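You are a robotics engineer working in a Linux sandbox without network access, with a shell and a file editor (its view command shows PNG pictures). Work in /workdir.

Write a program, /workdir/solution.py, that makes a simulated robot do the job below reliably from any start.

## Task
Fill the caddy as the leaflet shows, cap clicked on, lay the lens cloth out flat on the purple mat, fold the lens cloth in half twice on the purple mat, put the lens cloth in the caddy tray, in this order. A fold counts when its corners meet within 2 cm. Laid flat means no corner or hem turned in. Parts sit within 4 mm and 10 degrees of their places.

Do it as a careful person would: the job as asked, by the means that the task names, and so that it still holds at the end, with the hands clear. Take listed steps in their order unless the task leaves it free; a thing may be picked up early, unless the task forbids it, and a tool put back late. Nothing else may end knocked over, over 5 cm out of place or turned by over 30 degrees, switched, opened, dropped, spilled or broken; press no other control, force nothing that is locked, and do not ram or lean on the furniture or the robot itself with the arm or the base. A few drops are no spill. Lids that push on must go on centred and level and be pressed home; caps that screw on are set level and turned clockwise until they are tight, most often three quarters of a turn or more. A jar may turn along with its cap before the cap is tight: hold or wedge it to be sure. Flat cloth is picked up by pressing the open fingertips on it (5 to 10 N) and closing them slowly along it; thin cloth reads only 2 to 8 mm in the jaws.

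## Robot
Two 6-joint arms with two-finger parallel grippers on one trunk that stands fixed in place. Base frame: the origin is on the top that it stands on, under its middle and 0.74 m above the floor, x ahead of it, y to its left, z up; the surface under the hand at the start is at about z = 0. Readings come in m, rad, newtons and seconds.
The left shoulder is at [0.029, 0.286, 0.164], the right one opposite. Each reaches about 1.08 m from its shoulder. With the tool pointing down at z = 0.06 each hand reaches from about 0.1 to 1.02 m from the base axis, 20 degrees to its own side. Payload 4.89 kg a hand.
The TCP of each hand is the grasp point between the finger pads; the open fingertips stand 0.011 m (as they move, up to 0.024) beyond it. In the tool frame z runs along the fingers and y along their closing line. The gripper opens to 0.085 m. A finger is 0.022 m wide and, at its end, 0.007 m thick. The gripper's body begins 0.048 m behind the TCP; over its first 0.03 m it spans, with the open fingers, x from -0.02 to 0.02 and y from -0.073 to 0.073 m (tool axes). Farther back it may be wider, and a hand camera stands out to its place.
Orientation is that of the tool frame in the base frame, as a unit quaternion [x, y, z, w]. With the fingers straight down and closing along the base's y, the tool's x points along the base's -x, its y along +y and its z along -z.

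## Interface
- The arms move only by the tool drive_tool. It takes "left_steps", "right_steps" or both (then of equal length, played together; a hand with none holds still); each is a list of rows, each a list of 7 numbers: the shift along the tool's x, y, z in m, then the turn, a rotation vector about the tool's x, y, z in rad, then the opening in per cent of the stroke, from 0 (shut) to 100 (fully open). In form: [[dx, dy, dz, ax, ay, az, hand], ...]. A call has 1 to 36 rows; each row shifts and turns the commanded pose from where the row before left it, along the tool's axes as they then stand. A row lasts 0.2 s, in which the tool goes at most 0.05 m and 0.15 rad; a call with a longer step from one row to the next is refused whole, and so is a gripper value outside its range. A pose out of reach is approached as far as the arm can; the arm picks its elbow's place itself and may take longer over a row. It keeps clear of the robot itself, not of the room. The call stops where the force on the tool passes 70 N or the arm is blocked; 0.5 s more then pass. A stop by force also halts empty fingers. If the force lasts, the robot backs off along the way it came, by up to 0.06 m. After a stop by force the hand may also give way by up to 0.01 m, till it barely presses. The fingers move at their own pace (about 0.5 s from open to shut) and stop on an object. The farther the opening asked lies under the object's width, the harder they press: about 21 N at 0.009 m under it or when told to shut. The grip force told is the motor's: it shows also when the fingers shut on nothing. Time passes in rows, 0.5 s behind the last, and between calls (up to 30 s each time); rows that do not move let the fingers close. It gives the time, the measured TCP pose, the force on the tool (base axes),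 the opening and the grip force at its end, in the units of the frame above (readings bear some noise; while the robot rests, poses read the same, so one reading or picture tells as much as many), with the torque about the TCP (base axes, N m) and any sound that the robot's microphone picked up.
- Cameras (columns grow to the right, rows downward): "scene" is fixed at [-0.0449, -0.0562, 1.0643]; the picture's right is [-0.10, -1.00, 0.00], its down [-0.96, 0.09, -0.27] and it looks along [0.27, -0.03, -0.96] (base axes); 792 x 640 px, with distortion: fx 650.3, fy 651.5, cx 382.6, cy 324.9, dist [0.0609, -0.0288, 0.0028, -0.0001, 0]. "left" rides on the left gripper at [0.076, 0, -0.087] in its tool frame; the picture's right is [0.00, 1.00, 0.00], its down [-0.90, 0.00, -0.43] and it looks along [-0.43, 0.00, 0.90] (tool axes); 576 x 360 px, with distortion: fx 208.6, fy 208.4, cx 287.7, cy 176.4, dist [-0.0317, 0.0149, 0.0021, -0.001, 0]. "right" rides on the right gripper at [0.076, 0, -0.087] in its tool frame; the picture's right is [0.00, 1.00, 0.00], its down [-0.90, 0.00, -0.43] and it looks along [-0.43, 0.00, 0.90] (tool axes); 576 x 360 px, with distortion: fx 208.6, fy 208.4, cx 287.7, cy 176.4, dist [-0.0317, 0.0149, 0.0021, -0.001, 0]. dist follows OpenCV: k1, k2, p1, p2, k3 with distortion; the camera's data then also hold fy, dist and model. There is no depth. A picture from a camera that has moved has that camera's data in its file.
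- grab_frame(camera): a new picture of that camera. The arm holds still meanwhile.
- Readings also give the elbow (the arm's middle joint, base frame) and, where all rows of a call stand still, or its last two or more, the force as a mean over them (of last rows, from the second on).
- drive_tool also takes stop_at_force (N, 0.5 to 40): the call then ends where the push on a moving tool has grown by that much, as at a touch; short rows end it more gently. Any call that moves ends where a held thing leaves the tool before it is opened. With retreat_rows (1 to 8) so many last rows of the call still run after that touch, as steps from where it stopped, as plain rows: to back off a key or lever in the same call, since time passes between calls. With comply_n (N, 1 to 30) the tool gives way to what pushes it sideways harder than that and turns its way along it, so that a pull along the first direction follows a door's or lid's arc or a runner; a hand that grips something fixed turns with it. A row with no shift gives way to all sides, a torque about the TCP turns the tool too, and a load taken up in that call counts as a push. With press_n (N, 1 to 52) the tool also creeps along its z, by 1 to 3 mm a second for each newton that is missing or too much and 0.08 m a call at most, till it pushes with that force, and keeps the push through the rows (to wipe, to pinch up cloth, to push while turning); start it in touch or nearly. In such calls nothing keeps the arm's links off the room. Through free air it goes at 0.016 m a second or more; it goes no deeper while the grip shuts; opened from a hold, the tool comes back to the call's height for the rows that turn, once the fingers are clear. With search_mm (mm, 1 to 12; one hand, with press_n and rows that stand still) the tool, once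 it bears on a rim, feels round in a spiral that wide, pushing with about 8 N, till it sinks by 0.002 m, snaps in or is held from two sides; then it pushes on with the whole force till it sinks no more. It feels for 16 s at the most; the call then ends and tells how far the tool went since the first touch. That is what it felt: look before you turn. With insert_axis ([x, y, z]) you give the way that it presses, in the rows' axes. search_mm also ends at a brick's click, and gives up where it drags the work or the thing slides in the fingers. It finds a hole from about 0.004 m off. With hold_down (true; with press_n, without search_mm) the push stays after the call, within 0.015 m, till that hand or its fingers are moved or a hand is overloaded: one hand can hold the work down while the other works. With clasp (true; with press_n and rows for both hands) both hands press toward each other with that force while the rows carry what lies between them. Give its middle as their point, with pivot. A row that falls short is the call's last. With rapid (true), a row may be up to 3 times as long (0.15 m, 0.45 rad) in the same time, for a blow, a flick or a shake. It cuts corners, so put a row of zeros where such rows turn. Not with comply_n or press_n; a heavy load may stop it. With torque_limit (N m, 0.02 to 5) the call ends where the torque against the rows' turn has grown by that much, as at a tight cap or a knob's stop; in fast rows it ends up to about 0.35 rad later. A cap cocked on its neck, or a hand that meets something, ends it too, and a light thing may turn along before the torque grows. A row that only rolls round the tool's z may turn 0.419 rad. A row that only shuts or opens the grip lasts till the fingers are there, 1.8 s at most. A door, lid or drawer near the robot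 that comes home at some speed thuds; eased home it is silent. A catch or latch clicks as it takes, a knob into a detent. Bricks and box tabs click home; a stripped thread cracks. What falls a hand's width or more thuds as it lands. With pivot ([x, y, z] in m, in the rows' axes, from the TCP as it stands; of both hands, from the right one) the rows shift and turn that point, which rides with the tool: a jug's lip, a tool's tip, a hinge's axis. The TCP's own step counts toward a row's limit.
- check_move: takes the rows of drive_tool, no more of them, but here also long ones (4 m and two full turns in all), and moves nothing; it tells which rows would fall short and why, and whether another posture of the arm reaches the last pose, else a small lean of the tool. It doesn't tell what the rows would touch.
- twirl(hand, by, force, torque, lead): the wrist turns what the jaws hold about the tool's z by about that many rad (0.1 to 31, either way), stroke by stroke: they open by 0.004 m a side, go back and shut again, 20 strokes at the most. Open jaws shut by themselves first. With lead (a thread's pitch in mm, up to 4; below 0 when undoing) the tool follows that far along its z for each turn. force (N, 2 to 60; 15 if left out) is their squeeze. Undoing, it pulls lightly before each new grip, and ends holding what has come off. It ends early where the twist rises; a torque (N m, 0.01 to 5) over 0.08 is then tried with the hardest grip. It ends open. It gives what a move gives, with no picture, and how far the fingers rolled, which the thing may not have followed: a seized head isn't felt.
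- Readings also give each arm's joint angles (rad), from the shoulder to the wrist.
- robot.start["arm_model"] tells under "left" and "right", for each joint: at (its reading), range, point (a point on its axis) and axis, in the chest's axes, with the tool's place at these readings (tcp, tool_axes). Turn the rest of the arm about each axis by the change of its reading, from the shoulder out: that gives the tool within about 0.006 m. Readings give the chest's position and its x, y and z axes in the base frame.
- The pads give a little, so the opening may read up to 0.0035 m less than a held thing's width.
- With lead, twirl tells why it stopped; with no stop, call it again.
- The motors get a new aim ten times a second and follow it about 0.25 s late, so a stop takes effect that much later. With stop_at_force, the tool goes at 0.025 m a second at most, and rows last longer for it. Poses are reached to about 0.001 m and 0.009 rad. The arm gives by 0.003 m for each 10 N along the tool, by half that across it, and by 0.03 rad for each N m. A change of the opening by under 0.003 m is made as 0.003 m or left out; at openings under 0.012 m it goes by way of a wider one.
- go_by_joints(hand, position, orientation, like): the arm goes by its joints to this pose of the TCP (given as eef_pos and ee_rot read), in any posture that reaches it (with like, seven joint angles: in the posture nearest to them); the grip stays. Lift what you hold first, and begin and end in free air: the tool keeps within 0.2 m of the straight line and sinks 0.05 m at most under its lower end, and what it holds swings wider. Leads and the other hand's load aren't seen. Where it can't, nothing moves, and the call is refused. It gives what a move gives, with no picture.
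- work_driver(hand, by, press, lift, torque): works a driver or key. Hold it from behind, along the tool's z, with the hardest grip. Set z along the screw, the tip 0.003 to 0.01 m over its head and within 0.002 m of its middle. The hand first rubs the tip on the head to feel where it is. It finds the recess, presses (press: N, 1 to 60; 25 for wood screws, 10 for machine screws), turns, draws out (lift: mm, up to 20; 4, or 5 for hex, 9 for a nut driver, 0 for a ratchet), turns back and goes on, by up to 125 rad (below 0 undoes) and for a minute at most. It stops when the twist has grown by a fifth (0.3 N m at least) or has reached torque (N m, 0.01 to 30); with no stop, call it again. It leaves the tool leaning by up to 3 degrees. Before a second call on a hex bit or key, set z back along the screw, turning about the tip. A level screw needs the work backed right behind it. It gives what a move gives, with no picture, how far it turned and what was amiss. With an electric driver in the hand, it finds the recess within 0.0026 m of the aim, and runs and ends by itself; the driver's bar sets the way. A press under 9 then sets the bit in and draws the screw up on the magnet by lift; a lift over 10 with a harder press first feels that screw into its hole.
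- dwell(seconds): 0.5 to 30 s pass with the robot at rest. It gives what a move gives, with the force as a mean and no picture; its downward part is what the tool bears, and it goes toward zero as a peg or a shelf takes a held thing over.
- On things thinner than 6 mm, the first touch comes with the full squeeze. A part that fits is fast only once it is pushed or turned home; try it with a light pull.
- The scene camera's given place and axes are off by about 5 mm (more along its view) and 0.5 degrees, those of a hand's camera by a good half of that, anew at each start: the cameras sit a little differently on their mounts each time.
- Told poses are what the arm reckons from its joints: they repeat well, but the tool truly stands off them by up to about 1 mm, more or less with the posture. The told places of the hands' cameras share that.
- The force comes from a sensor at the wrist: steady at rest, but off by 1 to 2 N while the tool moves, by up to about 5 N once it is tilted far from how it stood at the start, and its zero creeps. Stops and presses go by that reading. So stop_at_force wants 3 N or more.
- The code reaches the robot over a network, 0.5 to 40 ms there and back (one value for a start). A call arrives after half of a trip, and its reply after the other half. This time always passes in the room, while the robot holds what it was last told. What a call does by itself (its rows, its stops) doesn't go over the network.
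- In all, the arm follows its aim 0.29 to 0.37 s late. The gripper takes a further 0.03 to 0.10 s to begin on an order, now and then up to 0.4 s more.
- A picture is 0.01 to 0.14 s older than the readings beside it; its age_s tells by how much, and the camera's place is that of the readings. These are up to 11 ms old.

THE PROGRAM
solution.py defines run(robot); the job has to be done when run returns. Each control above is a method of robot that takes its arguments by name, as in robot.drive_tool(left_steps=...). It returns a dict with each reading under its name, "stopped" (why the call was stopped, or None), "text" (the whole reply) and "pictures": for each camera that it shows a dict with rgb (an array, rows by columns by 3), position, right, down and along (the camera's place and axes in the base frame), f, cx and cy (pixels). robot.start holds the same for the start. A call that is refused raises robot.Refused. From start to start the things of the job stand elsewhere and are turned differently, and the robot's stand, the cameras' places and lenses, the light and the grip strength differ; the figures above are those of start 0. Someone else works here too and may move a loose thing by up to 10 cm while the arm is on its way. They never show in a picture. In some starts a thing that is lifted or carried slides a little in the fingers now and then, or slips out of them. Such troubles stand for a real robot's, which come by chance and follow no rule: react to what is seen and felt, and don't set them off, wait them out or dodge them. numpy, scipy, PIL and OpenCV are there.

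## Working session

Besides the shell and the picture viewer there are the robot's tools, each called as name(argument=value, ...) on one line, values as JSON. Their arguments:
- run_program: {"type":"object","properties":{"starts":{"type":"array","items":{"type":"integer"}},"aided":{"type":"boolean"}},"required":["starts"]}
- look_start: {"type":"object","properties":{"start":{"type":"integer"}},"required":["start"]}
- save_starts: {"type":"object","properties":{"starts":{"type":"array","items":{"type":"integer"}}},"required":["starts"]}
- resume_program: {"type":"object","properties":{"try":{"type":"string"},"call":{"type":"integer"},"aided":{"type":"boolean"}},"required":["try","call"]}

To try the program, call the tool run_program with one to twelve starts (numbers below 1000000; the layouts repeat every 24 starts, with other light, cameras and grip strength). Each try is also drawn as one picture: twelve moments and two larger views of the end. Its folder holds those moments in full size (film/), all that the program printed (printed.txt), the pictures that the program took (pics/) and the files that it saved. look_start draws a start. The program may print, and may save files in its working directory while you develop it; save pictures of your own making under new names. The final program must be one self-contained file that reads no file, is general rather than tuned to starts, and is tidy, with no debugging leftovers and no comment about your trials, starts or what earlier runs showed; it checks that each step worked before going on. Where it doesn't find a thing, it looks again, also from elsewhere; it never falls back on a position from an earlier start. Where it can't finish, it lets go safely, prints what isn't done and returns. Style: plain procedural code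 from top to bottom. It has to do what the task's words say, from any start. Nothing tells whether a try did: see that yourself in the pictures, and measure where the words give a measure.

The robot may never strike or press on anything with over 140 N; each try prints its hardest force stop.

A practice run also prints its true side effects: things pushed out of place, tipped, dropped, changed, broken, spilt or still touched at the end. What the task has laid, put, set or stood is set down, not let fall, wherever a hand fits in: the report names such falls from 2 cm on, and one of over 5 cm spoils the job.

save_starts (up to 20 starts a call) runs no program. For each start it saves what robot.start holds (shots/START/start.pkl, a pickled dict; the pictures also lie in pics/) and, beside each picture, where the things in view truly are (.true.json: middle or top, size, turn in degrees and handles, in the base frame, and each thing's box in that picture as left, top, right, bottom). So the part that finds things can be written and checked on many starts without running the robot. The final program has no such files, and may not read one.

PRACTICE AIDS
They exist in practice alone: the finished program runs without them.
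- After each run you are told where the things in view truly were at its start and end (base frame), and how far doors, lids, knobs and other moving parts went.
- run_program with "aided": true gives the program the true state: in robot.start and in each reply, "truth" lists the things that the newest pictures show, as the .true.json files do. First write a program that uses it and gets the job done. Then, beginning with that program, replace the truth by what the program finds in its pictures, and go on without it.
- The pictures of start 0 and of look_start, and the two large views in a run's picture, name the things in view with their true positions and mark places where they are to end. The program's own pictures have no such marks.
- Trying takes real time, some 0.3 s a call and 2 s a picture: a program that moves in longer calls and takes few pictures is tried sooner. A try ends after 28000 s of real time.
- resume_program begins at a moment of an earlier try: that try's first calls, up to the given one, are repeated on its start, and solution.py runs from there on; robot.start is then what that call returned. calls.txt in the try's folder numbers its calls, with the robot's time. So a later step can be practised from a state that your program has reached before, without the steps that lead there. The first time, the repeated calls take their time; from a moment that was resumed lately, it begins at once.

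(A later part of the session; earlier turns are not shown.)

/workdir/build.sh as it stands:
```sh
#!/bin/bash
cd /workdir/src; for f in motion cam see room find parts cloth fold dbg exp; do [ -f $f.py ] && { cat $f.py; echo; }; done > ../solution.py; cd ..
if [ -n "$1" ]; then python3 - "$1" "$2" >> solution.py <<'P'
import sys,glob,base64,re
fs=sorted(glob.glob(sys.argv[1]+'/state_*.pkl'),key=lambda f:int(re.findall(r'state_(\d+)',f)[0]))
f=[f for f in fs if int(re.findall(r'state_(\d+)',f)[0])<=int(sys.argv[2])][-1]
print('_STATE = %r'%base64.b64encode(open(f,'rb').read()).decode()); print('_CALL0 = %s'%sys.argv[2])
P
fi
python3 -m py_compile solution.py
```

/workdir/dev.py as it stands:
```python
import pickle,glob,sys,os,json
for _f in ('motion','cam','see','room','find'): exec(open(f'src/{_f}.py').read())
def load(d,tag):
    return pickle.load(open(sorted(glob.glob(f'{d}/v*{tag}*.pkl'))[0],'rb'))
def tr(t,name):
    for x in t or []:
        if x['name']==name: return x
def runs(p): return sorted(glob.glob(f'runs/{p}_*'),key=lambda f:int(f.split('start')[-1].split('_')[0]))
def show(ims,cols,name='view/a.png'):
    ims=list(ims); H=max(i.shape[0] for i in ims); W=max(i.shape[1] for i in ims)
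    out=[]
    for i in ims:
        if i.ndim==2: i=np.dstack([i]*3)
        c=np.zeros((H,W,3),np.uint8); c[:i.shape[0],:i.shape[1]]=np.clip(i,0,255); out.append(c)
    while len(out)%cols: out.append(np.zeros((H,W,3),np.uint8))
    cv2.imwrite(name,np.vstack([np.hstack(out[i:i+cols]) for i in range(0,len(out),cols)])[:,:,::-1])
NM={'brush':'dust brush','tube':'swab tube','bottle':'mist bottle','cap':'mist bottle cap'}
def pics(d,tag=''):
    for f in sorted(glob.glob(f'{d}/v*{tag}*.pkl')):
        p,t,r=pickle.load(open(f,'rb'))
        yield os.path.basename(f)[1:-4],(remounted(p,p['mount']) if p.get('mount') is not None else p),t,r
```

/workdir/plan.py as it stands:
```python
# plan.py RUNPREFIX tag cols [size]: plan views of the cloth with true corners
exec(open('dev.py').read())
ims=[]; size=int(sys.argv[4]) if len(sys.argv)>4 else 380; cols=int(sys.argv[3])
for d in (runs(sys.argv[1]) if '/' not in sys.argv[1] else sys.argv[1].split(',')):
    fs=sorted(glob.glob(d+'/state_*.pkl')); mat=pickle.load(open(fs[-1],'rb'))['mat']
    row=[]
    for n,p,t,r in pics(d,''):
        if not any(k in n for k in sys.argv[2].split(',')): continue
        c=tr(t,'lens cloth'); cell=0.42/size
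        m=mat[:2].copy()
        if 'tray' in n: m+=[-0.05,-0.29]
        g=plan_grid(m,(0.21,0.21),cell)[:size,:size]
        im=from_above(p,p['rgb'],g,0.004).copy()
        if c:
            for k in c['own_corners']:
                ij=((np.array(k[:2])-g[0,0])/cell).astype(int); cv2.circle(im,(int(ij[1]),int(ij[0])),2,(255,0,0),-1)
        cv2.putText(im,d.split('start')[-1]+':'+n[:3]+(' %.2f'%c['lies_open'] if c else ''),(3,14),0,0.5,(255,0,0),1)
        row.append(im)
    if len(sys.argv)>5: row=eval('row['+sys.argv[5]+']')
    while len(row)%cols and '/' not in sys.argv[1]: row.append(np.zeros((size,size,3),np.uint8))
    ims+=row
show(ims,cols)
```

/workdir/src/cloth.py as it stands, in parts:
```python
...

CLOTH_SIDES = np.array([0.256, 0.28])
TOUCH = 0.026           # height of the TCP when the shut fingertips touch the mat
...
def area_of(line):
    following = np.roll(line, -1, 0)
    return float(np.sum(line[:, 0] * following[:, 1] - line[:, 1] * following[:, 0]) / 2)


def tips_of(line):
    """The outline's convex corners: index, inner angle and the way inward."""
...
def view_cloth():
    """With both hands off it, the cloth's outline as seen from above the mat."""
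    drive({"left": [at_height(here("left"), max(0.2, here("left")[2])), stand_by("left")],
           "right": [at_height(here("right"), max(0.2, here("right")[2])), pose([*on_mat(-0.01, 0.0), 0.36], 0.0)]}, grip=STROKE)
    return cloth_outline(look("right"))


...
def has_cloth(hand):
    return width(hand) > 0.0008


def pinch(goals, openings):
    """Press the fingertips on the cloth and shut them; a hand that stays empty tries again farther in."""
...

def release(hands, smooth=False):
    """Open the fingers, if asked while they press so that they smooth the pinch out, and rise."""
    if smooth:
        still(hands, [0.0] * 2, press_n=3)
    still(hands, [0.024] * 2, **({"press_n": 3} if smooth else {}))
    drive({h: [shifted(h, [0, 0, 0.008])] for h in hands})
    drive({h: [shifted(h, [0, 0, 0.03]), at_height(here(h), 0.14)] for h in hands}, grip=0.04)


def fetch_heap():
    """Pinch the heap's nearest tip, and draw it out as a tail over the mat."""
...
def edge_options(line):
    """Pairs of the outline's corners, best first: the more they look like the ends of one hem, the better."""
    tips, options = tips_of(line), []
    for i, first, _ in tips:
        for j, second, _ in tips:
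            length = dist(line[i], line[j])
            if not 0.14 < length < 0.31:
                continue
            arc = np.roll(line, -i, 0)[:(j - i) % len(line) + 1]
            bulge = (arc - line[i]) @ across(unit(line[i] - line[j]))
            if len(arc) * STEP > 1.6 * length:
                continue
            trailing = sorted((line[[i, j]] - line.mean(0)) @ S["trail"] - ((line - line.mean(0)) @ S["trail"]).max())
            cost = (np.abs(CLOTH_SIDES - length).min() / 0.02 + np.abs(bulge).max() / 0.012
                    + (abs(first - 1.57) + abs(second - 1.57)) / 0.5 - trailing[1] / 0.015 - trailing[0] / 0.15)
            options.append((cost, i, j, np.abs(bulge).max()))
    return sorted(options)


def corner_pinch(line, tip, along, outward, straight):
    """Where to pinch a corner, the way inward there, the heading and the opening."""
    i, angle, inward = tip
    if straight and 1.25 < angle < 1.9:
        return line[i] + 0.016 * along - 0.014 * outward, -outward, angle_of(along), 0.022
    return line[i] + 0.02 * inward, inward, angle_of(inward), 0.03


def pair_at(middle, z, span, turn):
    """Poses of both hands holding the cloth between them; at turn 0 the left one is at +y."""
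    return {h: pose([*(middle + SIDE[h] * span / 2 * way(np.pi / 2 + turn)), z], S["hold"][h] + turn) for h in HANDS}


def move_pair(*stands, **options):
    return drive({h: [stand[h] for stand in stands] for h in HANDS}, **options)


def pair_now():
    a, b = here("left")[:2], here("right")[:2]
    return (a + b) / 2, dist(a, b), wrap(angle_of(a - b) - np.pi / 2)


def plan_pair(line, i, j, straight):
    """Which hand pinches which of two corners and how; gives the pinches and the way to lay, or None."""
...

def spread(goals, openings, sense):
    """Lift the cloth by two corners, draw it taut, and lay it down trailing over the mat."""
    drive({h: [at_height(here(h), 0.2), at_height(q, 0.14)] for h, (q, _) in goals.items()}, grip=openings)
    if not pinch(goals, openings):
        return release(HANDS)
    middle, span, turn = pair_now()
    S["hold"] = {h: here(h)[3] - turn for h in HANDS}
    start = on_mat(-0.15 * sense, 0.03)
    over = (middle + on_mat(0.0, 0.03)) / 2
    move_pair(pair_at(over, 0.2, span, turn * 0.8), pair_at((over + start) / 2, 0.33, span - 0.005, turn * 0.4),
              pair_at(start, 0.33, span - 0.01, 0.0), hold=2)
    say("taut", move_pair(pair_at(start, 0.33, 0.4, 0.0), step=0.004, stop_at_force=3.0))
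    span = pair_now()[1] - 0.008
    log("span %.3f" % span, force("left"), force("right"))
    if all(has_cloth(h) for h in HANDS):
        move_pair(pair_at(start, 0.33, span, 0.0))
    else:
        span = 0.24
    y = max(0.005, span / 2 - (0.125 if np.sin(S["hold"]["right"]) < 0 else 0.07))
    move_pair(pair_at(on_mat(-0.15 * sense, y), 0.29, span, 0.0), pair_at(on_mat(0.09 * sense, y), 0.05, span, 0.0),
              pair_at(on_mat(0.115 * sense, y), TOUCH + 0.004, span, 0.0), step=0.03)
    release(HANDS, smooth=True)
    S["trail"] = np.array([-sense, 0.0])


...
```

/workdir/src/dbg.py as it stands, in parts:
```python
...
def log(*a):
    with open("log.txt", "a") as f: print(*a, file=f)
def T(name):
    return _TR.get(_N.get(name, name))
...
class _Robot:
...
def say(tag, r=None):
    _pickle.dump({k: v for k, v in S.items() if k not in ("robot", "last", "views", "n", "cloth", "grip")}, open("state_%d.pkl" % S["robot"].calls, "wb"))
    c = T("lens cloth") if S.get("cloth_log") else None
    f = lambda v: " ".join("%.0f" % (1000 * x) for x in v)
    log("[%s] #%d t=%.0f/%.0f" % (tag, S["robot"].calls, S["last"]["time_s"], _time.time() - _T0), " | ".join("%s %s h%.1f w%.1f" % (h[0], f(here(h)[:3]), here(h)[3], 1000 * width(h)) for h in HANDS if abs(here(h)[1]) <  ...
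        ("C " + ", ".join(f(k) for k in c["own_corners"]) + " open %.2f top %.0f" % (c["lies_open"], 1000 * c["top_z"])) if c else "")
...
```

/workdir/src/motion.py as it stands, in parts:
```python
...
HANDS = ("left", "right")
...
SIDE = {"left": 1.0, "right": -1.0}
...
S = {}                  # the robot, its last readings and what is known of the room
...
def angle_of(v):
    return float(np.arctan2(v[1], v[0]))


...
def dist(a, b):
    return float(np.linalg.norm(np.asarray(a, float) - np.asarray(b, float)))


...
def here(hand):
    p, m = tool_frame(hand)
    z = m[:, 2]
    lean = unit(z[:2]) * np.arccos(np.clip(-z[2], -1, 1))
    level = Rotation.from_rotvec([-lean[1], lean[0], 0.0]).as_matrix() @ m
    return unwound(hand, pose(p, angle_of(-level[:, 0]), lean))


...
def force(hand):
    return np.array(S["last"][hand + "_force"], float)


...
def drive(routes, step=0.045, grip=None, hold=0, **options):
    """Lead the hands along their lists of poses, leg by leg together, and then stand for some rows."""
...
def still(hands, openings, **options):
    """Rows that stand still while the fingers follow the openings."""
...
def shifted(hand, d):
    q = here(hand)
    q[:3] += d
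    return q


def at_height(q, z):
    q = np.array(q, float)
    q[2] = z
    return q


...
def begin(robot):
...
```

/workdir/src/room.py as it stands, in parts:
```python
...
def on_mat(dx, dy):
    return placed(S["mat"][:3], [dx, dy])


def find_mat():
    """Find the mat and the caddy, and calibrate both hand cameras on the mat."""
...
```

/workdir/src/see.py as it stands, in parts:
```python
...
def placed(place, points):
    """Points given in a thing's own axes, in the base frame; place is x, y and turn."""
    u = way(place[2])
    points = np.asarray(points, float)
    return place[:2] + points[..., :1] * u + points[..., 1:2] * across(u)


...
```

```bash
cd /workdir; python3 - <<'E'
s=open('src/cloth.py').read()
s=s.replace("CLOTH_SIDES = np.array([0.256, 0.28])","CLOTH_SIDE = 0.27")
s=s.replace("np.abs(CLOTH_SIDES - length).min() / 0.02","abs(CLOTH_SIDE - length) / 0.02")
a=s.index("def corner_pinch"); b=s.index("def pair_at")
s=s[:a]+'''def inside(line, points):
    contour = line.astype(np.float32)
    return np.array([cv2.pointPolygonTest(contour, (float(x), float(y)), False) > 0 for x, y in points])


def over_mat(points, margin=0.0):
    own = placed(np.array([0, 0, -S["mat"][2]]), np.asarray(points) - S["mat"][:2])
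    return np.all(np.abs(own) < S["mat"][3:5] / 2 - margin, axis=-1)


def good_footing(line, xy, heading, opening):
    """Whether both fingertips come down on the cloth, and on one level: the mat's edge is a step."""
    marks = [placed(np.array([*xy, heading]), [[s, side * (opening / 2 + t)] for s in (-0.009, -0.003, 0.003, 0.009) for t in (0.0, 0.005)])
             for side in (-1, 1)]
    return (all(inside(line, mark).mean() >= 0.5 for mark in marks)
            and all(len({over_mat(mark, margin).any() for mark in marks}) == 1 for margin in (-0.003, 0.003)))


def corner_pinch(line, tip, along, outward, neat):
    """Where to pinch a corner, the way inward there, the heading and the opening."""
    i, angle, inward = tip
    if neat:
        kind, a, e, opening = VARIANTS[S["variant"]][:4]
        heading = {"across": angle_of(along), "along": angle_of(outward), "diag": angle_of(inward)}[kind]
        spot = line[i] + a * along - e * outward
        if over_mat(spot, 0.022):
            return spot, {"across": -outward, "along": along, "diag": inward}[kind], heading, opening
    for depth in np.arange(0.022, 0.07, 0.004):
        for turn in (0.0, 0.4, -0.4, 0.8, -0.8):
            if good_footing(line, line[i] + depth * inward, angle_of(inward) + turn, 0.032):
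                return line[i] + depth * inward, inward, angle_of(inward) + turn, 0.032
    return line[i] + 0.03 * inward, inward, angle_of(inward), 0.032


'''+s[b:]
a=s.index("def spread")
s=s[:a]+'''VARIANTS = [("across", 0.016, 0.018, 0.022, "back"), ("across", 0.014, 0.015, 0.016, "reverse"), ("along", 0.019, 0.006, 0.022, "plain"),
            ("along", 0.019, 0.006, 0.022, "apart"), ("diag", 0.013, 0.013, 0.026, "reverse"), ("along", 0.016, 0.004, 0.016, "reverse")]


def spread(goals, openings, sense, neat):
    """Lift the cloth by two corners, draw it taut, and lay it down trailing over the mat."""
    drive({h: [at_height(here(h), 0.2), at_height(q, 0.14)] for h, (q, _) in goals.items()}, grip=openings)
    if not pinch(goals, openings):
        return release(HANDS)
    middle, span, turn = pair_now()
    S["hold"] = {h: here(h)[3] - turn for h in HANDS}
    start = on_mat(-0.16 * sense, 0.03)
    over = (middle + on_mat(0.0, 0.03)) / 2
    move_pair(pair_at(over, 0.2, span, turn * 0.8), pair_at((over + start) / 2, 0.33, span - 0.005, turn * 0.4),
              pair_at(start, 0.33, span - 0.01, 0.0), hold=2)
    say("taut", move_pair(pair_at(start, 0.33, 0.4, 0.0), step=0.004, stop_at_force=3.0))
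    span = pair_now()[1] - 0.007
    log("span %.3f" % span, force("left"), force("right"))
    if all(has_cloth(h) for h in HANDS):
        move_pair(pair_at(start, 0.33, span, 0.0))
    else:
        span = 0.24
    y = max(0.005, span / 2 - (0.125 if np.sin(S["hold"]["right"]) < 0 else 0.1))
    how = VARIANTS[S["variant"]][4] if neat else "plain"
    end = {"back": 0.122}.get(how, 0.13)
    move_pair(pair_at(on_mat(-0.16 * sense, 0.02), 0.28, span, 0.0), pair_at(on_mat(0.08 * sense, y), 0.075, span, 0.0),
              pair_at(on_mat(0.13 * sense, y), 0.06, span, 0.0), pair_at(on_mat(end * sense, y), TOUCH + 0.004, span, 0.0), step=0.025)
    say("laid")
    if how in ("reverse", "apart"):
        still(HANDS, [0.0] * 2, press_n=4)
        still(HANDS, [0.03] * 2, press_n=4)
        if how == "apart":
            drive({h: [shifted(h, [0, SIDE[h] * 0.025, 0])] for h in HANDS}, step=0.006, press_n=4)
    release(HANDS)
    S["trail"] = np.array([-sense, 0.0])


def lay_flat():
    S["cloth_log"] = True
    fetch_heap()
    S["trail"], S["variant"], tested, last = np.array([0.0, 1.0]), int(1e4 * abs(S["mat"][2]) * 7) % 6, 0, None
    for _ in range(9):
        line = view_cloth()
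        say("view"); log("area %.4f" % area_of(line))
        if last is not None:
            c = np.array(T("lens cloth")["own_corners"])[:, :2]
            log("RESULT v%d" % last, "open %.2f" % T("lens cloth")["lies_open"], "area %.3f" % (area_of(line) / 0.0729), np.round(1000 * np.linalg.norm(c - np.roll(c, 1, 0), axis=1)), "top", T("lens cloth")["top_z"], "pic", S["n"])
        if tested == 5:
            break
        tips, last = {tip[0]: tip[1] for tip in tips_of(line)}, None
        for cost, i, j, bulge in edge_options(line)[:5]:
            neat = bulge < 0.012 and dist(line[i], line[j]) > 0.245 and all(1.25 < tips[k] < 1.9 for k in (i, j))
            plan = plan_pair(line, i, j, neat)
            log("option %.1f" % cost, neat, np.round(line[i], 3), np.round(line[j], 3), "%.3f" % bulge, plan and [(np.round(q[:4], 3).tolist(), plan[1][h]) for h, (q, _) in plan[0].items()])
            if plan:
                spread(*plan, neat)
                if neat:
                    last, tested, S["variant"] = S["variant"], tested + 1, (S["variant"] + 1) % 6
                break
'''
s=s.replace('''    if smooth:
        still(hands, [0.0] * 2, press_n=3)
    still(hands, [0.024] * 2, **({"press_n": 3} if smooth else {}))
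''','''    still(hands, [0.03] * 2)
''').replace("def release(hands, smooth=False):","def release(hands):")
open('src/cloth.py','w').write(s)
E
cat > src/exp.py <<'E'


def run(robot):
    begin(_Robot(robot))
    try:
        find_mat(); say("mat"); log(np.round(S["mat"], 4), np.round(1000 * S["mount"]["right"], 1))
        lay_flat()
    except Trouble as e:
        print("TROUBLE", e)
    say("end")
E
./build.sh
```

```text
(no output)
```

run_program(starts=[0,4,5,8,13,15,18,21,22,23], aided=true)

```text
start 0: the program ran to its end; ended at 372 s after 208 calls; force stops 0; side effects: none; picture: runs/021_start0/film.png
truly, at the start (base frame, m): dust brush middle [0.181, 0.175, 0.007], turned -47.0 degrees; swab tube middle [0.405, 0.244, 0.036], turned -176.0 degrees; mist bottle middle [0.513, 0.146, 0.05], turned 71.0 degrees; mist bottle cap middle [0.371, 0.2, 0.013], turned 46.0 degrees; lens cloth middle [0.011, 0.238, 0.018], its own corners [[0.106, 0.191, 0.001], [0.103, 0.261, 0.008], [-0.064, 0.255, 0.001], [-0.033, 0.135, 0.001]], 28% lying open; purple mat top [0.33, -0.04, 0.002], turned -90.0 degrees; caddy tray top [0.272, -0.332, 0.004], turned -90.0 degrees; leaflet middle [0.592, -0.363, 0.133], turned -90.0 degrees; cleaning caddy middle [0.3, -0.332, 0.01], turned -90.0 degrees; thumb nut middle [0.435, 0.44, 0.009], turned -90.0 degrees; top pad middle [0.37, 0.415, 0.006], turned -90.0 degrees
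truly, at the end (base frame, m): dust brush middle [0.181, 0.175, 0.007], turned -47.0 degrees; swab tube middle [0.405, 0.244, 0.036], turned -176.0 degrees; mist bottle middle [0.513, 0.146, 0.05], turned 71.0 degrees; mist bottle cap middle [0.371, 0.2, 0.013], turned 46.0 degrees; lens cloth middle [0.359, -0.046, 0.006], its own corners [[0.244, -0.181, 0.033], [0.472, -0.154, 0.003], [0.481, 0.101, 0.003], [0.217, 0.068, 0.003]], 86% lying open; purple mat top [0.33, -0.04, 0.002], turned -90.0 degrees; caddy tray top [0.272, -0.332, 0.004], turned -90.0 degrees; cleaning caddy middle [0.3, -0.332, 0.01], turned -90.0 degrees; leaflet middle [0.592, -0.363, 0.133], turned -90.0 degrees; pressure plate middle [0.245, 0.43, 0.02], turned -90.0 degrees; top pad middle [0.37, 0.415, 0.006], turned -90.0 degrees; thumb nut middle [0.435, 0.44, 0.009], turned -90.0 degrees

start 4: the program ran to its end; ended at 393 s after 185 calls; force stops 0; side effects: none; picture: runs/021_start4/film.png
truly, at the start (base frame, m): dust brush middle [0.309, 0.276, 0.007], turned -20.0 degrees; swab tube middle [0.421, 0.169, 0.036], turned 30.0 degrees; mist bottle middle [0.323, 0.207, 0.05], turned 117.0 degrees; mist bottle cap middle [0.106, 0.075, 0.013], turned 49.0 degrees; lens cloth middle [0.071, 0.216, 0.016], its own corners [[0.171, 0.173, 0.001], [0.157, 0.248, 0.02], [0.004, 0.217, 0.001], [0.045, 0.117, 0.001]], 27% lying open; purple mat top [0.33, -0.04, 0.002], turned -90.0 degrees; caddy tray top [0.272, -0.332, 0.004], turned -90.0 degrees; leaflet middle [0.586, -0.383, 0.133], turned -92.0 degrees; thumb nut middle [0.435, 0.44, 0.009], turned -90.0 degrees; cleaning caddy middle [0.3, -0.332, 0.01], turned -90.0 degrees; top pad middle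 [0.37, 0.415, 0.006], turned -90.0 degrees; thumb nut middle [0.435, 0.492, 0.009], turned -90.0 degrees; leaflet middle [0.587, 0.63, 0.133], turned -90.0 degrees; thumb nut middle [0.435, 0.544, 0.009], turned -90.0 degrees
truly, at the end (base frame, m): dust brush middle [0.309, 0.276, 0.007], turned -20.0 degrees; swab tube middle [0.421, 0.169, 0.036], turned 30.0 degrees; mist bottle middle [0.323, 0.207, 0.05], turned 117.0 degrees; mist bottle cap middle [0.106, 0.075, 0.013], turned 49.0 degrees; lens cloth middle [0.299, 0.073, 0.014], its own corners [[0.461, 0.109, 0.004], [0.269, 0.048, 0.003], [0.224, 0.108, 0.003], [0.224, 0.13, 0.025]], 33% lying open; purple mat top [0.33, -0.04, 0.002], turned -90.0 degrees; caddy tray top [0.272, -0.332, 0.004], turned -90.0 degrees; cleaning caddy middle [0.3, -0.332, 0.01], turned -90.0 degrees; leaflet middle [0.586, -0.383, 0.133], turned -92.0 degrees; top pad middle [0.37, 0.415, 0.006], turned -90.0 degrees; thumb nut middle [0.435, 0.44, 0.009], turned -90.0 degrees; pressure plate middle [0.245, 0.43, 0.02], turned -90.0 degrees; thumb nut middle [0.435, 0.492, 0.009], turned -90.0 degrees

start 5: the program ran to its end; ended at 389 s after 209 calls; force stops 2, the hardest at 70 N; side effects: none; picture: runs/021_start5/film.png
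truly, at the start (base frame, m): dust brush middle [0.311, 0.162, 0.008], turned 91.0 degrees; swab tube middle [0.373, 0.241, 0.036], turned 28.0 degrees; mist bottle middle [0.139, 0.137, 0.05], turned 118.0 degrees; mist bottle cap middle [0.219, 0.161, 0.013], turned 87.0 degrees; lens cloth middle [-0.007, 0.251, 0.017], its own corners [[0.071, 0.194, 0.012], [0.081, 0.267, 0.008], [-0.08, 0.273, 0.001], [-0.062, 0.154, 0.001]], 25% lying open; purple mat top [0.33, -0.04, 0.002], turned -90.0 degrees; leaflet middle [0.594, -0.406, 0.133], turned -90.0 degrees; cleaning caddy middle [0.3, -0.332, 0.01], turned -90.0 degrees; thumb nut middle [0.435, 0.44, 0.009], turned -90.0 degrees; top pad middle [0.37, 0.415, 0.006], turned -90.0 degrees; thumb nut middle [0.435, 0.492, 0.009], turned -90.0 degrees
truly, at the end (base frame, m): dust brush middle [0.322, 0.152, 0.008], turned 42.0 degrees; swab tube middle [0.373, 0.241, 0.036], turned 28.0 degrees; mist bottle middle [0.139, 0.137, 0.05], turned 118.0 degrees; mist bottle cap middle [0.219, 0.161, 0.013], turned 87.0 degrees; lens cloth middle [0.345, -0.031, 0.005], its own corners [[0.466, -0.177, 0.005], [0.491, 0.085, 0.003], [0.227, 0.12, 0.013], [0.196, -0.145, 0.003]], 91% lying open; purple mat top [0.33, -0.04, 0.002], turned -90.0 degrees; caddy tray top [0.272, -0.332, 0.004], turned -90.0 degrees; cleaning caddy middle [0.3, -0.332, 0.01], turned -90.0 degrees; pressure plate middle [0.245, 0.43, 0.02], turned -90.0 degrees; top pad middle [0.37, 0.415, 0.006], turned -90.0 degrees; thumb nut middle [0.435, 0.44, 0.009], turned -90.0 degrees

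start 8: the program ran to its end; ended at 365 s after 186 calls; force stops 0; side effects: none; picture: runs/021_start8/film.png
truly, at the start (base frame, m): dust brush middle [0.219, 0.277, 0.007], turned -157.0 degrees; swab tube middle [0.55, 0.202, 0.036], turned 57.0 degrees; mist bottle middle [0.41, 0.315, 0.05], turned 62.0 degrees; mist bottle cap middle [0.568, 0.134, 0.013], turned 86.0 degrees; lens cloth middle [0.047, 0.223, 0.016], its own corners [[0.146, 0.215, 0.012], [0.112, 0.288, 0.007], [-0.013, 0.198, 0.001], [0.048, 0.111, 0.001]], 27% lying open; purple mat top [0.38, 0.01, 0.002], turned -90.0 degrees; caddy tray top [0.322, -0.282, 0.004], turned -90.0 degrees; leaflet middle [0.635, -0.342, 0.133], turned -92.0 degrees; thumb nut middle [0.485, 0.49, 0.009], turned -90.0 degrees; top pad middle [0.42, 0.465, 0.006], turned -90.0 degrees; cleaning caddy middle [0.35, -0.282, 0.01], turned -90.0 degrees; thumb nut middle [0.485, 0.542, 0.009], turned -90.0 degrees; pressure plate middle [0.295, 0.48, 0.02], turned -90.0 degrees
truly, at the end (base frame, m): dust brush middle [0.219, 0.277, 0.007], turned -157.0 degrees; swab tube middle [0.55, 0.202, 0.036], turned 57.0 degrees; mist bottle middle [0.41, 0.315, 0.05], turned 62.0 degrees; mist bottle cap middle [0.568, 0.134, 0.013], turned 86.0 degrees; lens cloth middle [0.324, 0.001, 0.01], its own corners [[0.395, -0.126, 0.003], [0.491, 0.05, 0.003], [0.245, 0.085, 0.004], [0.325, -0.057, 0.016]], 64% lying open; purple mat top [0.38, 0.01, 0.002], turned -90.0 degrees; cleaning caddy middle [0.35, -0.282, 0.01], turned -90.0 degrees; pressure plate middle [0.295, 0.48, 0.02], turned -90.0 degrees; top pad middle [0.42, 0.465, 0.006], turned -90.0 degrees

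start 13: the program ran to its end; ended at 383 s after 196 calls; force stops 0; side effects: none; picture: runs/021_start13/film.png
truly, at the start (base frame, m): dust brush middle [0.601, 0.299, 0.007], turned 33.0 degrees; swab tube middle [0.399, 0.284, 0.036], turned 16.0 degrees; mist bottle middle [0.251, 0.243, 0.05], turned 100.0 degrees; mist bottle cap middle [0.323, 0.232, 0.013], turned 168.0 degrees; lens cloth middle [0.09, 0.184, 0.017], its own corners [[0.184, 0.16, 0.006], [0.163, 0.239, 0.011], [0.002, 0.163, 0.001], [0.094, 0.082, 0.001]], 26% lying open; purple mat top [0.38, 0.01, 0.002], turned -90.0 degrees; caddy tray top [0.322, -0.282, 0.004], turned -90.0 degrees; leaflet middle [0.645, -0.35, 0.133], turned -90.0 degrees; thumb nut middle [0.485, 0.49, 0.009], turned -90.0 degrees; cleaning caddy middle [0.35, -0.282, 0.01], turned -90.0 degrees; thumb nut middle [0.485, 0.542, 0.009], turned -90.0 degrees; top pad middle [0.42, 0.465, 0.006], turned -90.0 degrees; leaflet middle [0.637, 0.68, 0.133], turned -90.0 degrees; thumb nut middle [0.485, 0.594, 0.009], turned -90.0 degrees; new screen middle [0.42, 0.608, 0.01], turned -90.0 degrees; thumb nut middle [0.485, 0.646, 0.009], turned -90.0 degrees
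truly, at the end (base frame, m): dust brush middle [0.601, 0.299, 0.007], turned 33.0 degrees; swab tube middle [0.399, 0.284, 0.036], turned 16.0 degrees; mist bottle middle [0.251, 0.243, 0.05], turned 100.0 degrees; mist bottle cap middle [0.323, 0.232, 0.013], turned 168.0 degrees; lens cloth middle [0.408, 0.015, 0.006], its own corners [[0.273, 0.15, 0.009], [0.278, -0.118, 0.003], [0.523, -0.119, 0.003], [0.527, 0.147, 0.003]], 89% lying open; purple mat top [0.38, 0.01, 0.002], turned -90.0 degrees; caddy tray top [0.322, -0.282, 0.004], turned -90.0 degrees; top pad middle [0.42, 0.465, 0.006], turned -90.0 degrees; thumb nut middle [0.485, 0.49, 0.009], turned -90.0 degrees; thumb nut middle [0.485, 0.542, 0.009], turned -90.0 degrees; pressure plate middle [0.295, 0.48, 0.02], turned -90.0 degrees; thumb nut middle [0.485, 0.594, 0.009], turned -90.0 degrees; new screen middle [0.42, 0.608, 0.01], turned -90.0 degrees; thumb nut middle [0.485, 0.646, 0.009], turned -90.0 degrees; leaflet middle [0.637, 0.68, 0.133], turned -90.0 degrees; press base middle [0.3, 0.68, 0.035], turned -90.0 degrees

start 15: the program ran to its end; ended at 422 s after 213 calls; force stops 0; side effects: none; picture: runs/021_start15/film.png
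truly, at the start (base frame, m): dust brush middle [0.338, 0.159, 0.007], turned 53.0 degrees; swab tube middle [0.27, 0.143, 0.036], turned -68.0 degrees; mist bottle middle [0.238, 0.249, 0.05], turned 18.0 degrees; mist bottle cap middle [0.534, 0.135, 0.013], turned -153.0 degrees; lens cloth middle [0.079, 0.145, 0.017], its own corners [[0.166, 0.117, 0.013], [0.152, 0.198, 0.012], [0.021, 0.116, 0.001], [0.094, 0.04, 0.001]], 26% lying open; purple mat top [0.38, -0.09, 0.002], turned -90.0 degrees; caddy tray top [0.322, -0.382, 0.004], turned -90.0 degrees; leaflet middle [0.64, -0.435, 0.133], turned -92.0 degrees; cleaning caddy middle [0.35, -0.382, 0.01], turned -90.0 degrees; thumb nut middle [0.485, 0.39, 0.009], turned -90.0 degrees; top pad middle [0.42, 0.365, 0.006], turned -90.0 degrees; thumb nut middle [0.485, 0.442, 0.009], turned -90.0 degrees; thumb nut middle [0.485, 0.494, 0.009], turned -90.0 degrees
truly, at the end (base frame, m): swab tube middle [0.27, 0.143, 0.036], turned -68.0 degrees; mist bottle middle [0.238, 0.249, 0.05], turned 18.0 degrees; mist bottle cap middle [0.534, 0.135, 0.013], turned -153.0 degrees; lens cloth middle [0.41, -0.078, 0.005], its own corners [[0.285, 0.066, 0.003], [0.273, -0.211, 0.003], [0.547, -0.206, 0.007], [0.524, 0.044, 0.003]], 92% lying open; purple mat top [0.38, -0.09, 0.002], turned -90.0 degrees; caddy tray top [0.322, -0.382, 0.004], turned -90.0 degrees; cleaning caddy middle [0.35, -0.382, 0.01], turned -90.0 degrees; leaflet middle [0.64, -0.435, 0.133], turned -92.0 degrees; top pad middle [0.42, 0.365, 0.006], turned -90.0 degrees; thumb nut middle [0.485, 0.39, 0.009], turned -90.0 degrees; pressure plate middle [0.295, 0.38, 0.02], turned -90.0 degrees; thumb nut middle [0.485, 0.442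, 0.009], turned -90.0 degrees

start 18: the program ran to its end; ended at 417 s after 207 calls; force stops 0; side effects: none; picture: runs/021_start18/film.png
truly, at the start (base frame, m): dust brush middle [0.328, 0.227, 0.007], turned -101.0 degrees; swab tube middle [0.148, 0.154, 0.036], turned -69.0 degrees; mist bottle middle [0.401, 0.305, 0.05], turned -82.0 degrees; mist bottle cap middle [0.176, 0.211, 0.013], turned 103.0 degrees; lens cloth middle [0.073, 0.227, 0.018], its own corners [[0.168, 0.22, 0.02], [0.139, 0.289, 0.016], [0.019, 0.209, 0.001], [0.083, 0.117, 0.001]], 25% lying open; purple mat top [0.38, 0.01, 0.002], turned -90.0 degrees; caddy tray top [0.322, -0.282, 0.004], turned -90.0 degrees; leaflet middle [0.642, -0.344, 0.133], turned -91.0 degrees; thumb nut middle [0.485, 0.49, 0.009], turned -90.0 degrees; thumb nut middle [0.485, 0.542, 0.009], turned -90.0 degrees; top pad middle [0.42, 0.465, 0.006], turned -90.0 degrees; leaflet middle [0.637, 0.68, 0.133], turned -90.0 degrees; thumb nut middle [0.485, 0.594, 0.009], turned -90.0 degrees; cleaning caddy middle [0.35, -0.282, 0.01], turned -90.0 degrees; thumb nut middle [0.485, 0.646, 0.009], turned -90.0 degrees; new screen middle [0.42, 0.608, 0.01], turned -90.0 degrees
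truly, at the end (base frame, m): swab tube middle [0.148, 0.154, 0.036], turned -69.0 degrees; mist bottle middle [0.401, 0.305, 0.05], turned -82.0 degrees; mist bottle cap middle [0.176, 0.208, 0.013], turned 105.0 degrees; lens cloth middle [0.399, -0.003, 0.007], its own corners [[0.518, 0.15, 0.006], [0.513, -0.111, 0.014], [0.317, -0.163, 0.008], [0.257, 0.096, 0.013]], 82% lying open; purple mat top [0.38, 0.01, 0.002], turned -90.0 degrees; caddy tray top [0.322, -0.282, 0.004], turned -90.0 degrees; cleaning caddy middle [0.35, -0.282, 0.01], turned -90.0 degrees; leaflet middle [0.642, -0.344, 0.133], turned -91.0 degrees; pressure plate middle [0.295, 0.48, 0.02], turned -90.0 degrees; top pad middle [0.42, 0.465, 0.006], turned -90.0 degrees

start 21: the program ran to its end; ended at 297 s after 181 calls; force stops 0; side effects: none; picture: runs/021_start21/film.png
truly, at the start (base frame, m): dust brush middle [0.44, 0.226, 0.007], turned -168.0 degrees; mist bottle middle [0.261, 0.211, 0.05], turned -100.0 degrees; mist bottle cap middle [0.331, 0.323, 0.013], turned -149.0 degrees; purple mat top [0.38, 0.01, 0.002], turned -90.0 degrees; caddy tray top [0.322, -0.282, 0.004], turned -90.0 degrees; leaflet middle [0.639, -0.349, 0.133], turned -91.0 degrees; cleaning caddy middle [0.35, -0.282, 0.01], turned -90.0 degrees; thumb nut middle [0.485, 0.49, 0.009], turned -90.0 degrees; top pad middle [0.42, 0.465, 0.006], turned -90.0 degrees; thumb nut middle [0.485, 0.542, 0.009], turned -90.0 degrees; leaflet middle [0.637, 0.68, 0.133], turned -90.0 degrees; thumb nut middle [0.485, 0.594, 0.009], turned -90.0 degrees; thumb nut middle [0.485, 0.646, 0.009], turned -90.0 degrees; new screen middle [0.42, 0.608, 0.01], turned -90.0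 degrees
truly, at the end (base frame, m): dust brush middle [0.44, 0.226, 0.007], turned -168.0 degrees; swab tube middle [0.162, 0.272, 0.036], turned -132.0 degrees; mist bottle middle [0.261, 0.211, 0.05], turned -100.0 degrees; mist bottle cap middle [0.331, 0.323, 0.013], turned -149.0 degrees; lens cloth middle [0.447, 0.017, 0.015], its own corners [[0.459, 0.098, 0.003], [0.319, 0.065, 0.003], [0.421, -0.021, 0.013], [0.523, 0.099, 0.007]], 37% lying open; purple mat top [0.38, 0.01, 0.002], turned -90.0 degrees; caddy tray top [0.322, -0.282, 0.004], turned -90.0 degrees; cleaning caddy middle [0.35, -0.282, 0.01], turned -90.0 degrees; top pad middle [0.42, 0.465, 0.006], turned -90.0 degrees; thumb nut middle [0.485, 0.49, 0.009], turned -90.0 degrees

start 22: the program ran to its end; ended at 422 s after 225 calls; force stops 0; side effects: none; picture: runs/021_start22/film.png
truly, at the start (base frame, m): dust brush middle [0.579, 0.037, 0.007], turned 24.0 degrees; swab tube middle [0.263, 0.242, 0.036], turned -68.0 degrees; mist bottle middle [0.355, 0.227, 0.05], turned -18.0 degrees; mist bottle cap middle [0.301, 0.172, 0.013], turned -91.0 degrees; lens cloth middle [-0.017, 0.222, 0.019], its own corners [[0.069, 0.181, 0.011], [0.06, 0.261, 0.013], [-0.069, 0.207, 0.001], [-0.043, 0.114, 0.001]], 23% lying open; purple mat top [0.33, -0.04, 0.002], turned -90.0 degrees; caddy tray top [0.272, -0.332, 0.004], turned -90.0 degrees; leaflet middle [0.595, -0.4, 0.133], turned -90.0 degrees; cleaning caddy middle [0.3, -0.332, 0.01], turned -90.0 degrees; thumb nut middle [0.435, 0.44, 0.009], turned -90.0 degrees; leaflet middle [0.587, 0.63, 0.133], turned -90.0 degrees; thumb nut middle [0.435, 0.492, 0.009], turned -90.0 degrees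; top pad middle [0.37, 0.415, 0.006], turned -90.0 degrees
truly, at the end (base frame, m): dust brush middle [0.579, 0.037, 0.007], turned 24.0 degrees; swab tube middle [0.263, 0.242, 0.036], turned -68.0 degrees; mist bottle middle [0.355, 0.227, 0.05], turned -18.0 degrees; mist bottle cap middle [0.301, 0.172, 0.013], turned -91.0 degrees; lens cloth middle [0.302, -0.028, 0.007], its own corners [[0.202, -0.171, 0.003], [0.429, -0.152, 0.009], [0.425, 0.117, 0.003], [0.192, 0.089, 0.005]], 87% lying open; purple mat top [0.33, -0.04, 0.002], turned -90.0 degrees; caddy tray top [0.272, -0.332, 0.004], turned -90.0 degrees; cleaning caddy middle [0.3, -0.332, 0.01], turned -90.0 degrees; leaflet middle [0.595, -0.4, 0.133], turned -90.0 degrees; thumb nut middle [0.435, 0.44, 0.009], turned -90.0 degrees; thumb nut middle [0.435, 0.492, 0.009], turned -90.0 degrees

start 23: the program ran to its end; ended at 388 s after 203 calls; force stops 0; side effects: none; picture: runs/021_start23/film.png
truly, at the start (base frame, m): dust brush middle [0.355, 0.248, 0.007], turned 11.0 degrees; swab tube middle [0.207, 0.269, 0.036], turned 143.0 degrees; mist bottle middle [0.496, 0.237, 0.05], turned -105.0 degrees; mist bottle cap middle [0.198, 0.085, 0.013], turned -64.0 degrees; lens cloth middle [0.029, 0.191, 0.017], its own corners [[0.113, 0.158, 0.001], [0.106, 0.236, 0.013], [-0.036, 0.191, 0.001], [0.008, 0.082, 0.001]], 25% lying open; purple mat top [0.38, -0.04, 0.002], turned -90.0 degrees; caddy tray top [0.322, -0.332, 0.004], turned -90.0 degrees; leaflet middle [0.645, -0.4, 0.133], turned -90.0 degrees; thumb nut middle [0.485, 0.44, 0.009], turned -90.0 degrees; cleaning caddy middle [0.35, -0.332, 0.01], turned -90.0 degrees; top pad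 middle [0.42, 0.415, 0.006], turned -90.0 degrees; thumb nut middle [0.485, 0.492, 0.009], turned -90.0 degrees; thumb nut middle [0.485, 0.544, 0.009], turned -90.0 degrees; leaflet middle [0.636, 0.63, 0.133], turned -90.0 degrees
truly, at the end (base frame, m): dust brush middle [0.355, 0.248, 0.007], turned 11.0 degrees; swab tube middle [0.207, 0.269, 0.036], turned 143.0 degrees; mist bottle middle [0.496, 0.237, 0.05], turned -105.0 degrees; mist bottle cap middle [0.198, 0.085, 0.013], turned -64.0 degrees; lens cloth middle [0.408, -0.039, 0.006], its own corners [[0.297, -0.172, 0.003], [0.521, -0.168, 0.003], [0.525, 0.095, 0.003], [0.278, 0.097, 0.003]], 87% lying open; purple mat top [0.38, -0.04, 0.002], turned -90.0 degrees; caddy tray top [0.322, -0.332, 0.004], turned -90.0 degrees; cleaning caddy middle [0.35, -0.332, 0.01], turned -90.0 degrees; pressure plate middle [0.295, 0.43, 0.02], turned -90.0 degrees; leaflet middle [0.645, -0.4, 0.133], turned -90.0 degrees; thumb nut middle [0.485, 0.44, 0.009], turned -90.0 degrees
```

```bash
cd /workdir; grep -H RESULT runs/021_*/log.txt | sed 's/runs.021_start//; s/.log.txt:RESULT//' | sort -k2,2 -s; python3 plan.py 021 view_cloth 9 210
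```

```text
13 v0 open 0.89 area 0.878 [254. 268. 245. 266.] top 0.028 pic 16
15 v0 open 0.90 area 0.878 [248. 271. 232. 257.] top 0.025 pic 14
21 v0 open 0.65 area 0.660 [147. 172. 116. 262.] top 0.029 pic 10
22 v0 open 0.87 area 0.865 [259. 233. 270. 228.] top 0.03 pic 16
23 v0 open 0.89 area 0.880 [267. 244. 263. 243.] top 0.023 pic 16
4 v0 open 0.34 area 0.322 [262. 103.   5. 255.] top 0.041 pic 13
0 v1 open 0.85 area 0.856 [265. 226. 255. 250.] top 0.027 pic 16
15 v1 open 0.89 area 0.894 [246. 264. 256. 271.] top 0.028 pic 15
13 v2 open 0.79 area 0.766 [247. 272. 211. 225.] top 0.028 pic 11
15 v2 open 0.88 area 0.882 [225. 264. 259. 259.] top 0.028 pic 16
5 v2 open 0.91 area 0.897 [268. 274. 273. 218.] top 0.027 pic 14
8 v2 open 0.76 area 0.754 [245. 238. 243. 211.] top 0.035 pic 10
13 v3 open 0.95 area 0.941 [268. 274. 261. 273.] top 0.022 pic 13
22 v3 open 0.96 area 0.962 [274. 247. 268. 267.] top 0.018 pic 12
5 v3 open 0.89 area 0.876 [268. 253. 271. 218.] top 0.03 pic 15
13 v4 open 0.94 area 0.935 [265. 269. 271. 272.] top 0.018 pic 14
22 v4 open 0.93 area 0.929 [268. 245. 271. 271.] top 0.017 pic 13
13 v5 open 0.91 area 0.903 [275. 203. 261. 274.] top 0.029 pic 15
15 v5 open 0.72 area 0.693 [261. 265. 259. 120.] top 0.023 pic 10
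18 v5 open 0.72 area 0.717 [135. 255. 162. 255.] top 0.025 pic 13
22 v5 open 0.92 area 0.921 [277. 251. 218. 266.] top 0.026 pic 15
```

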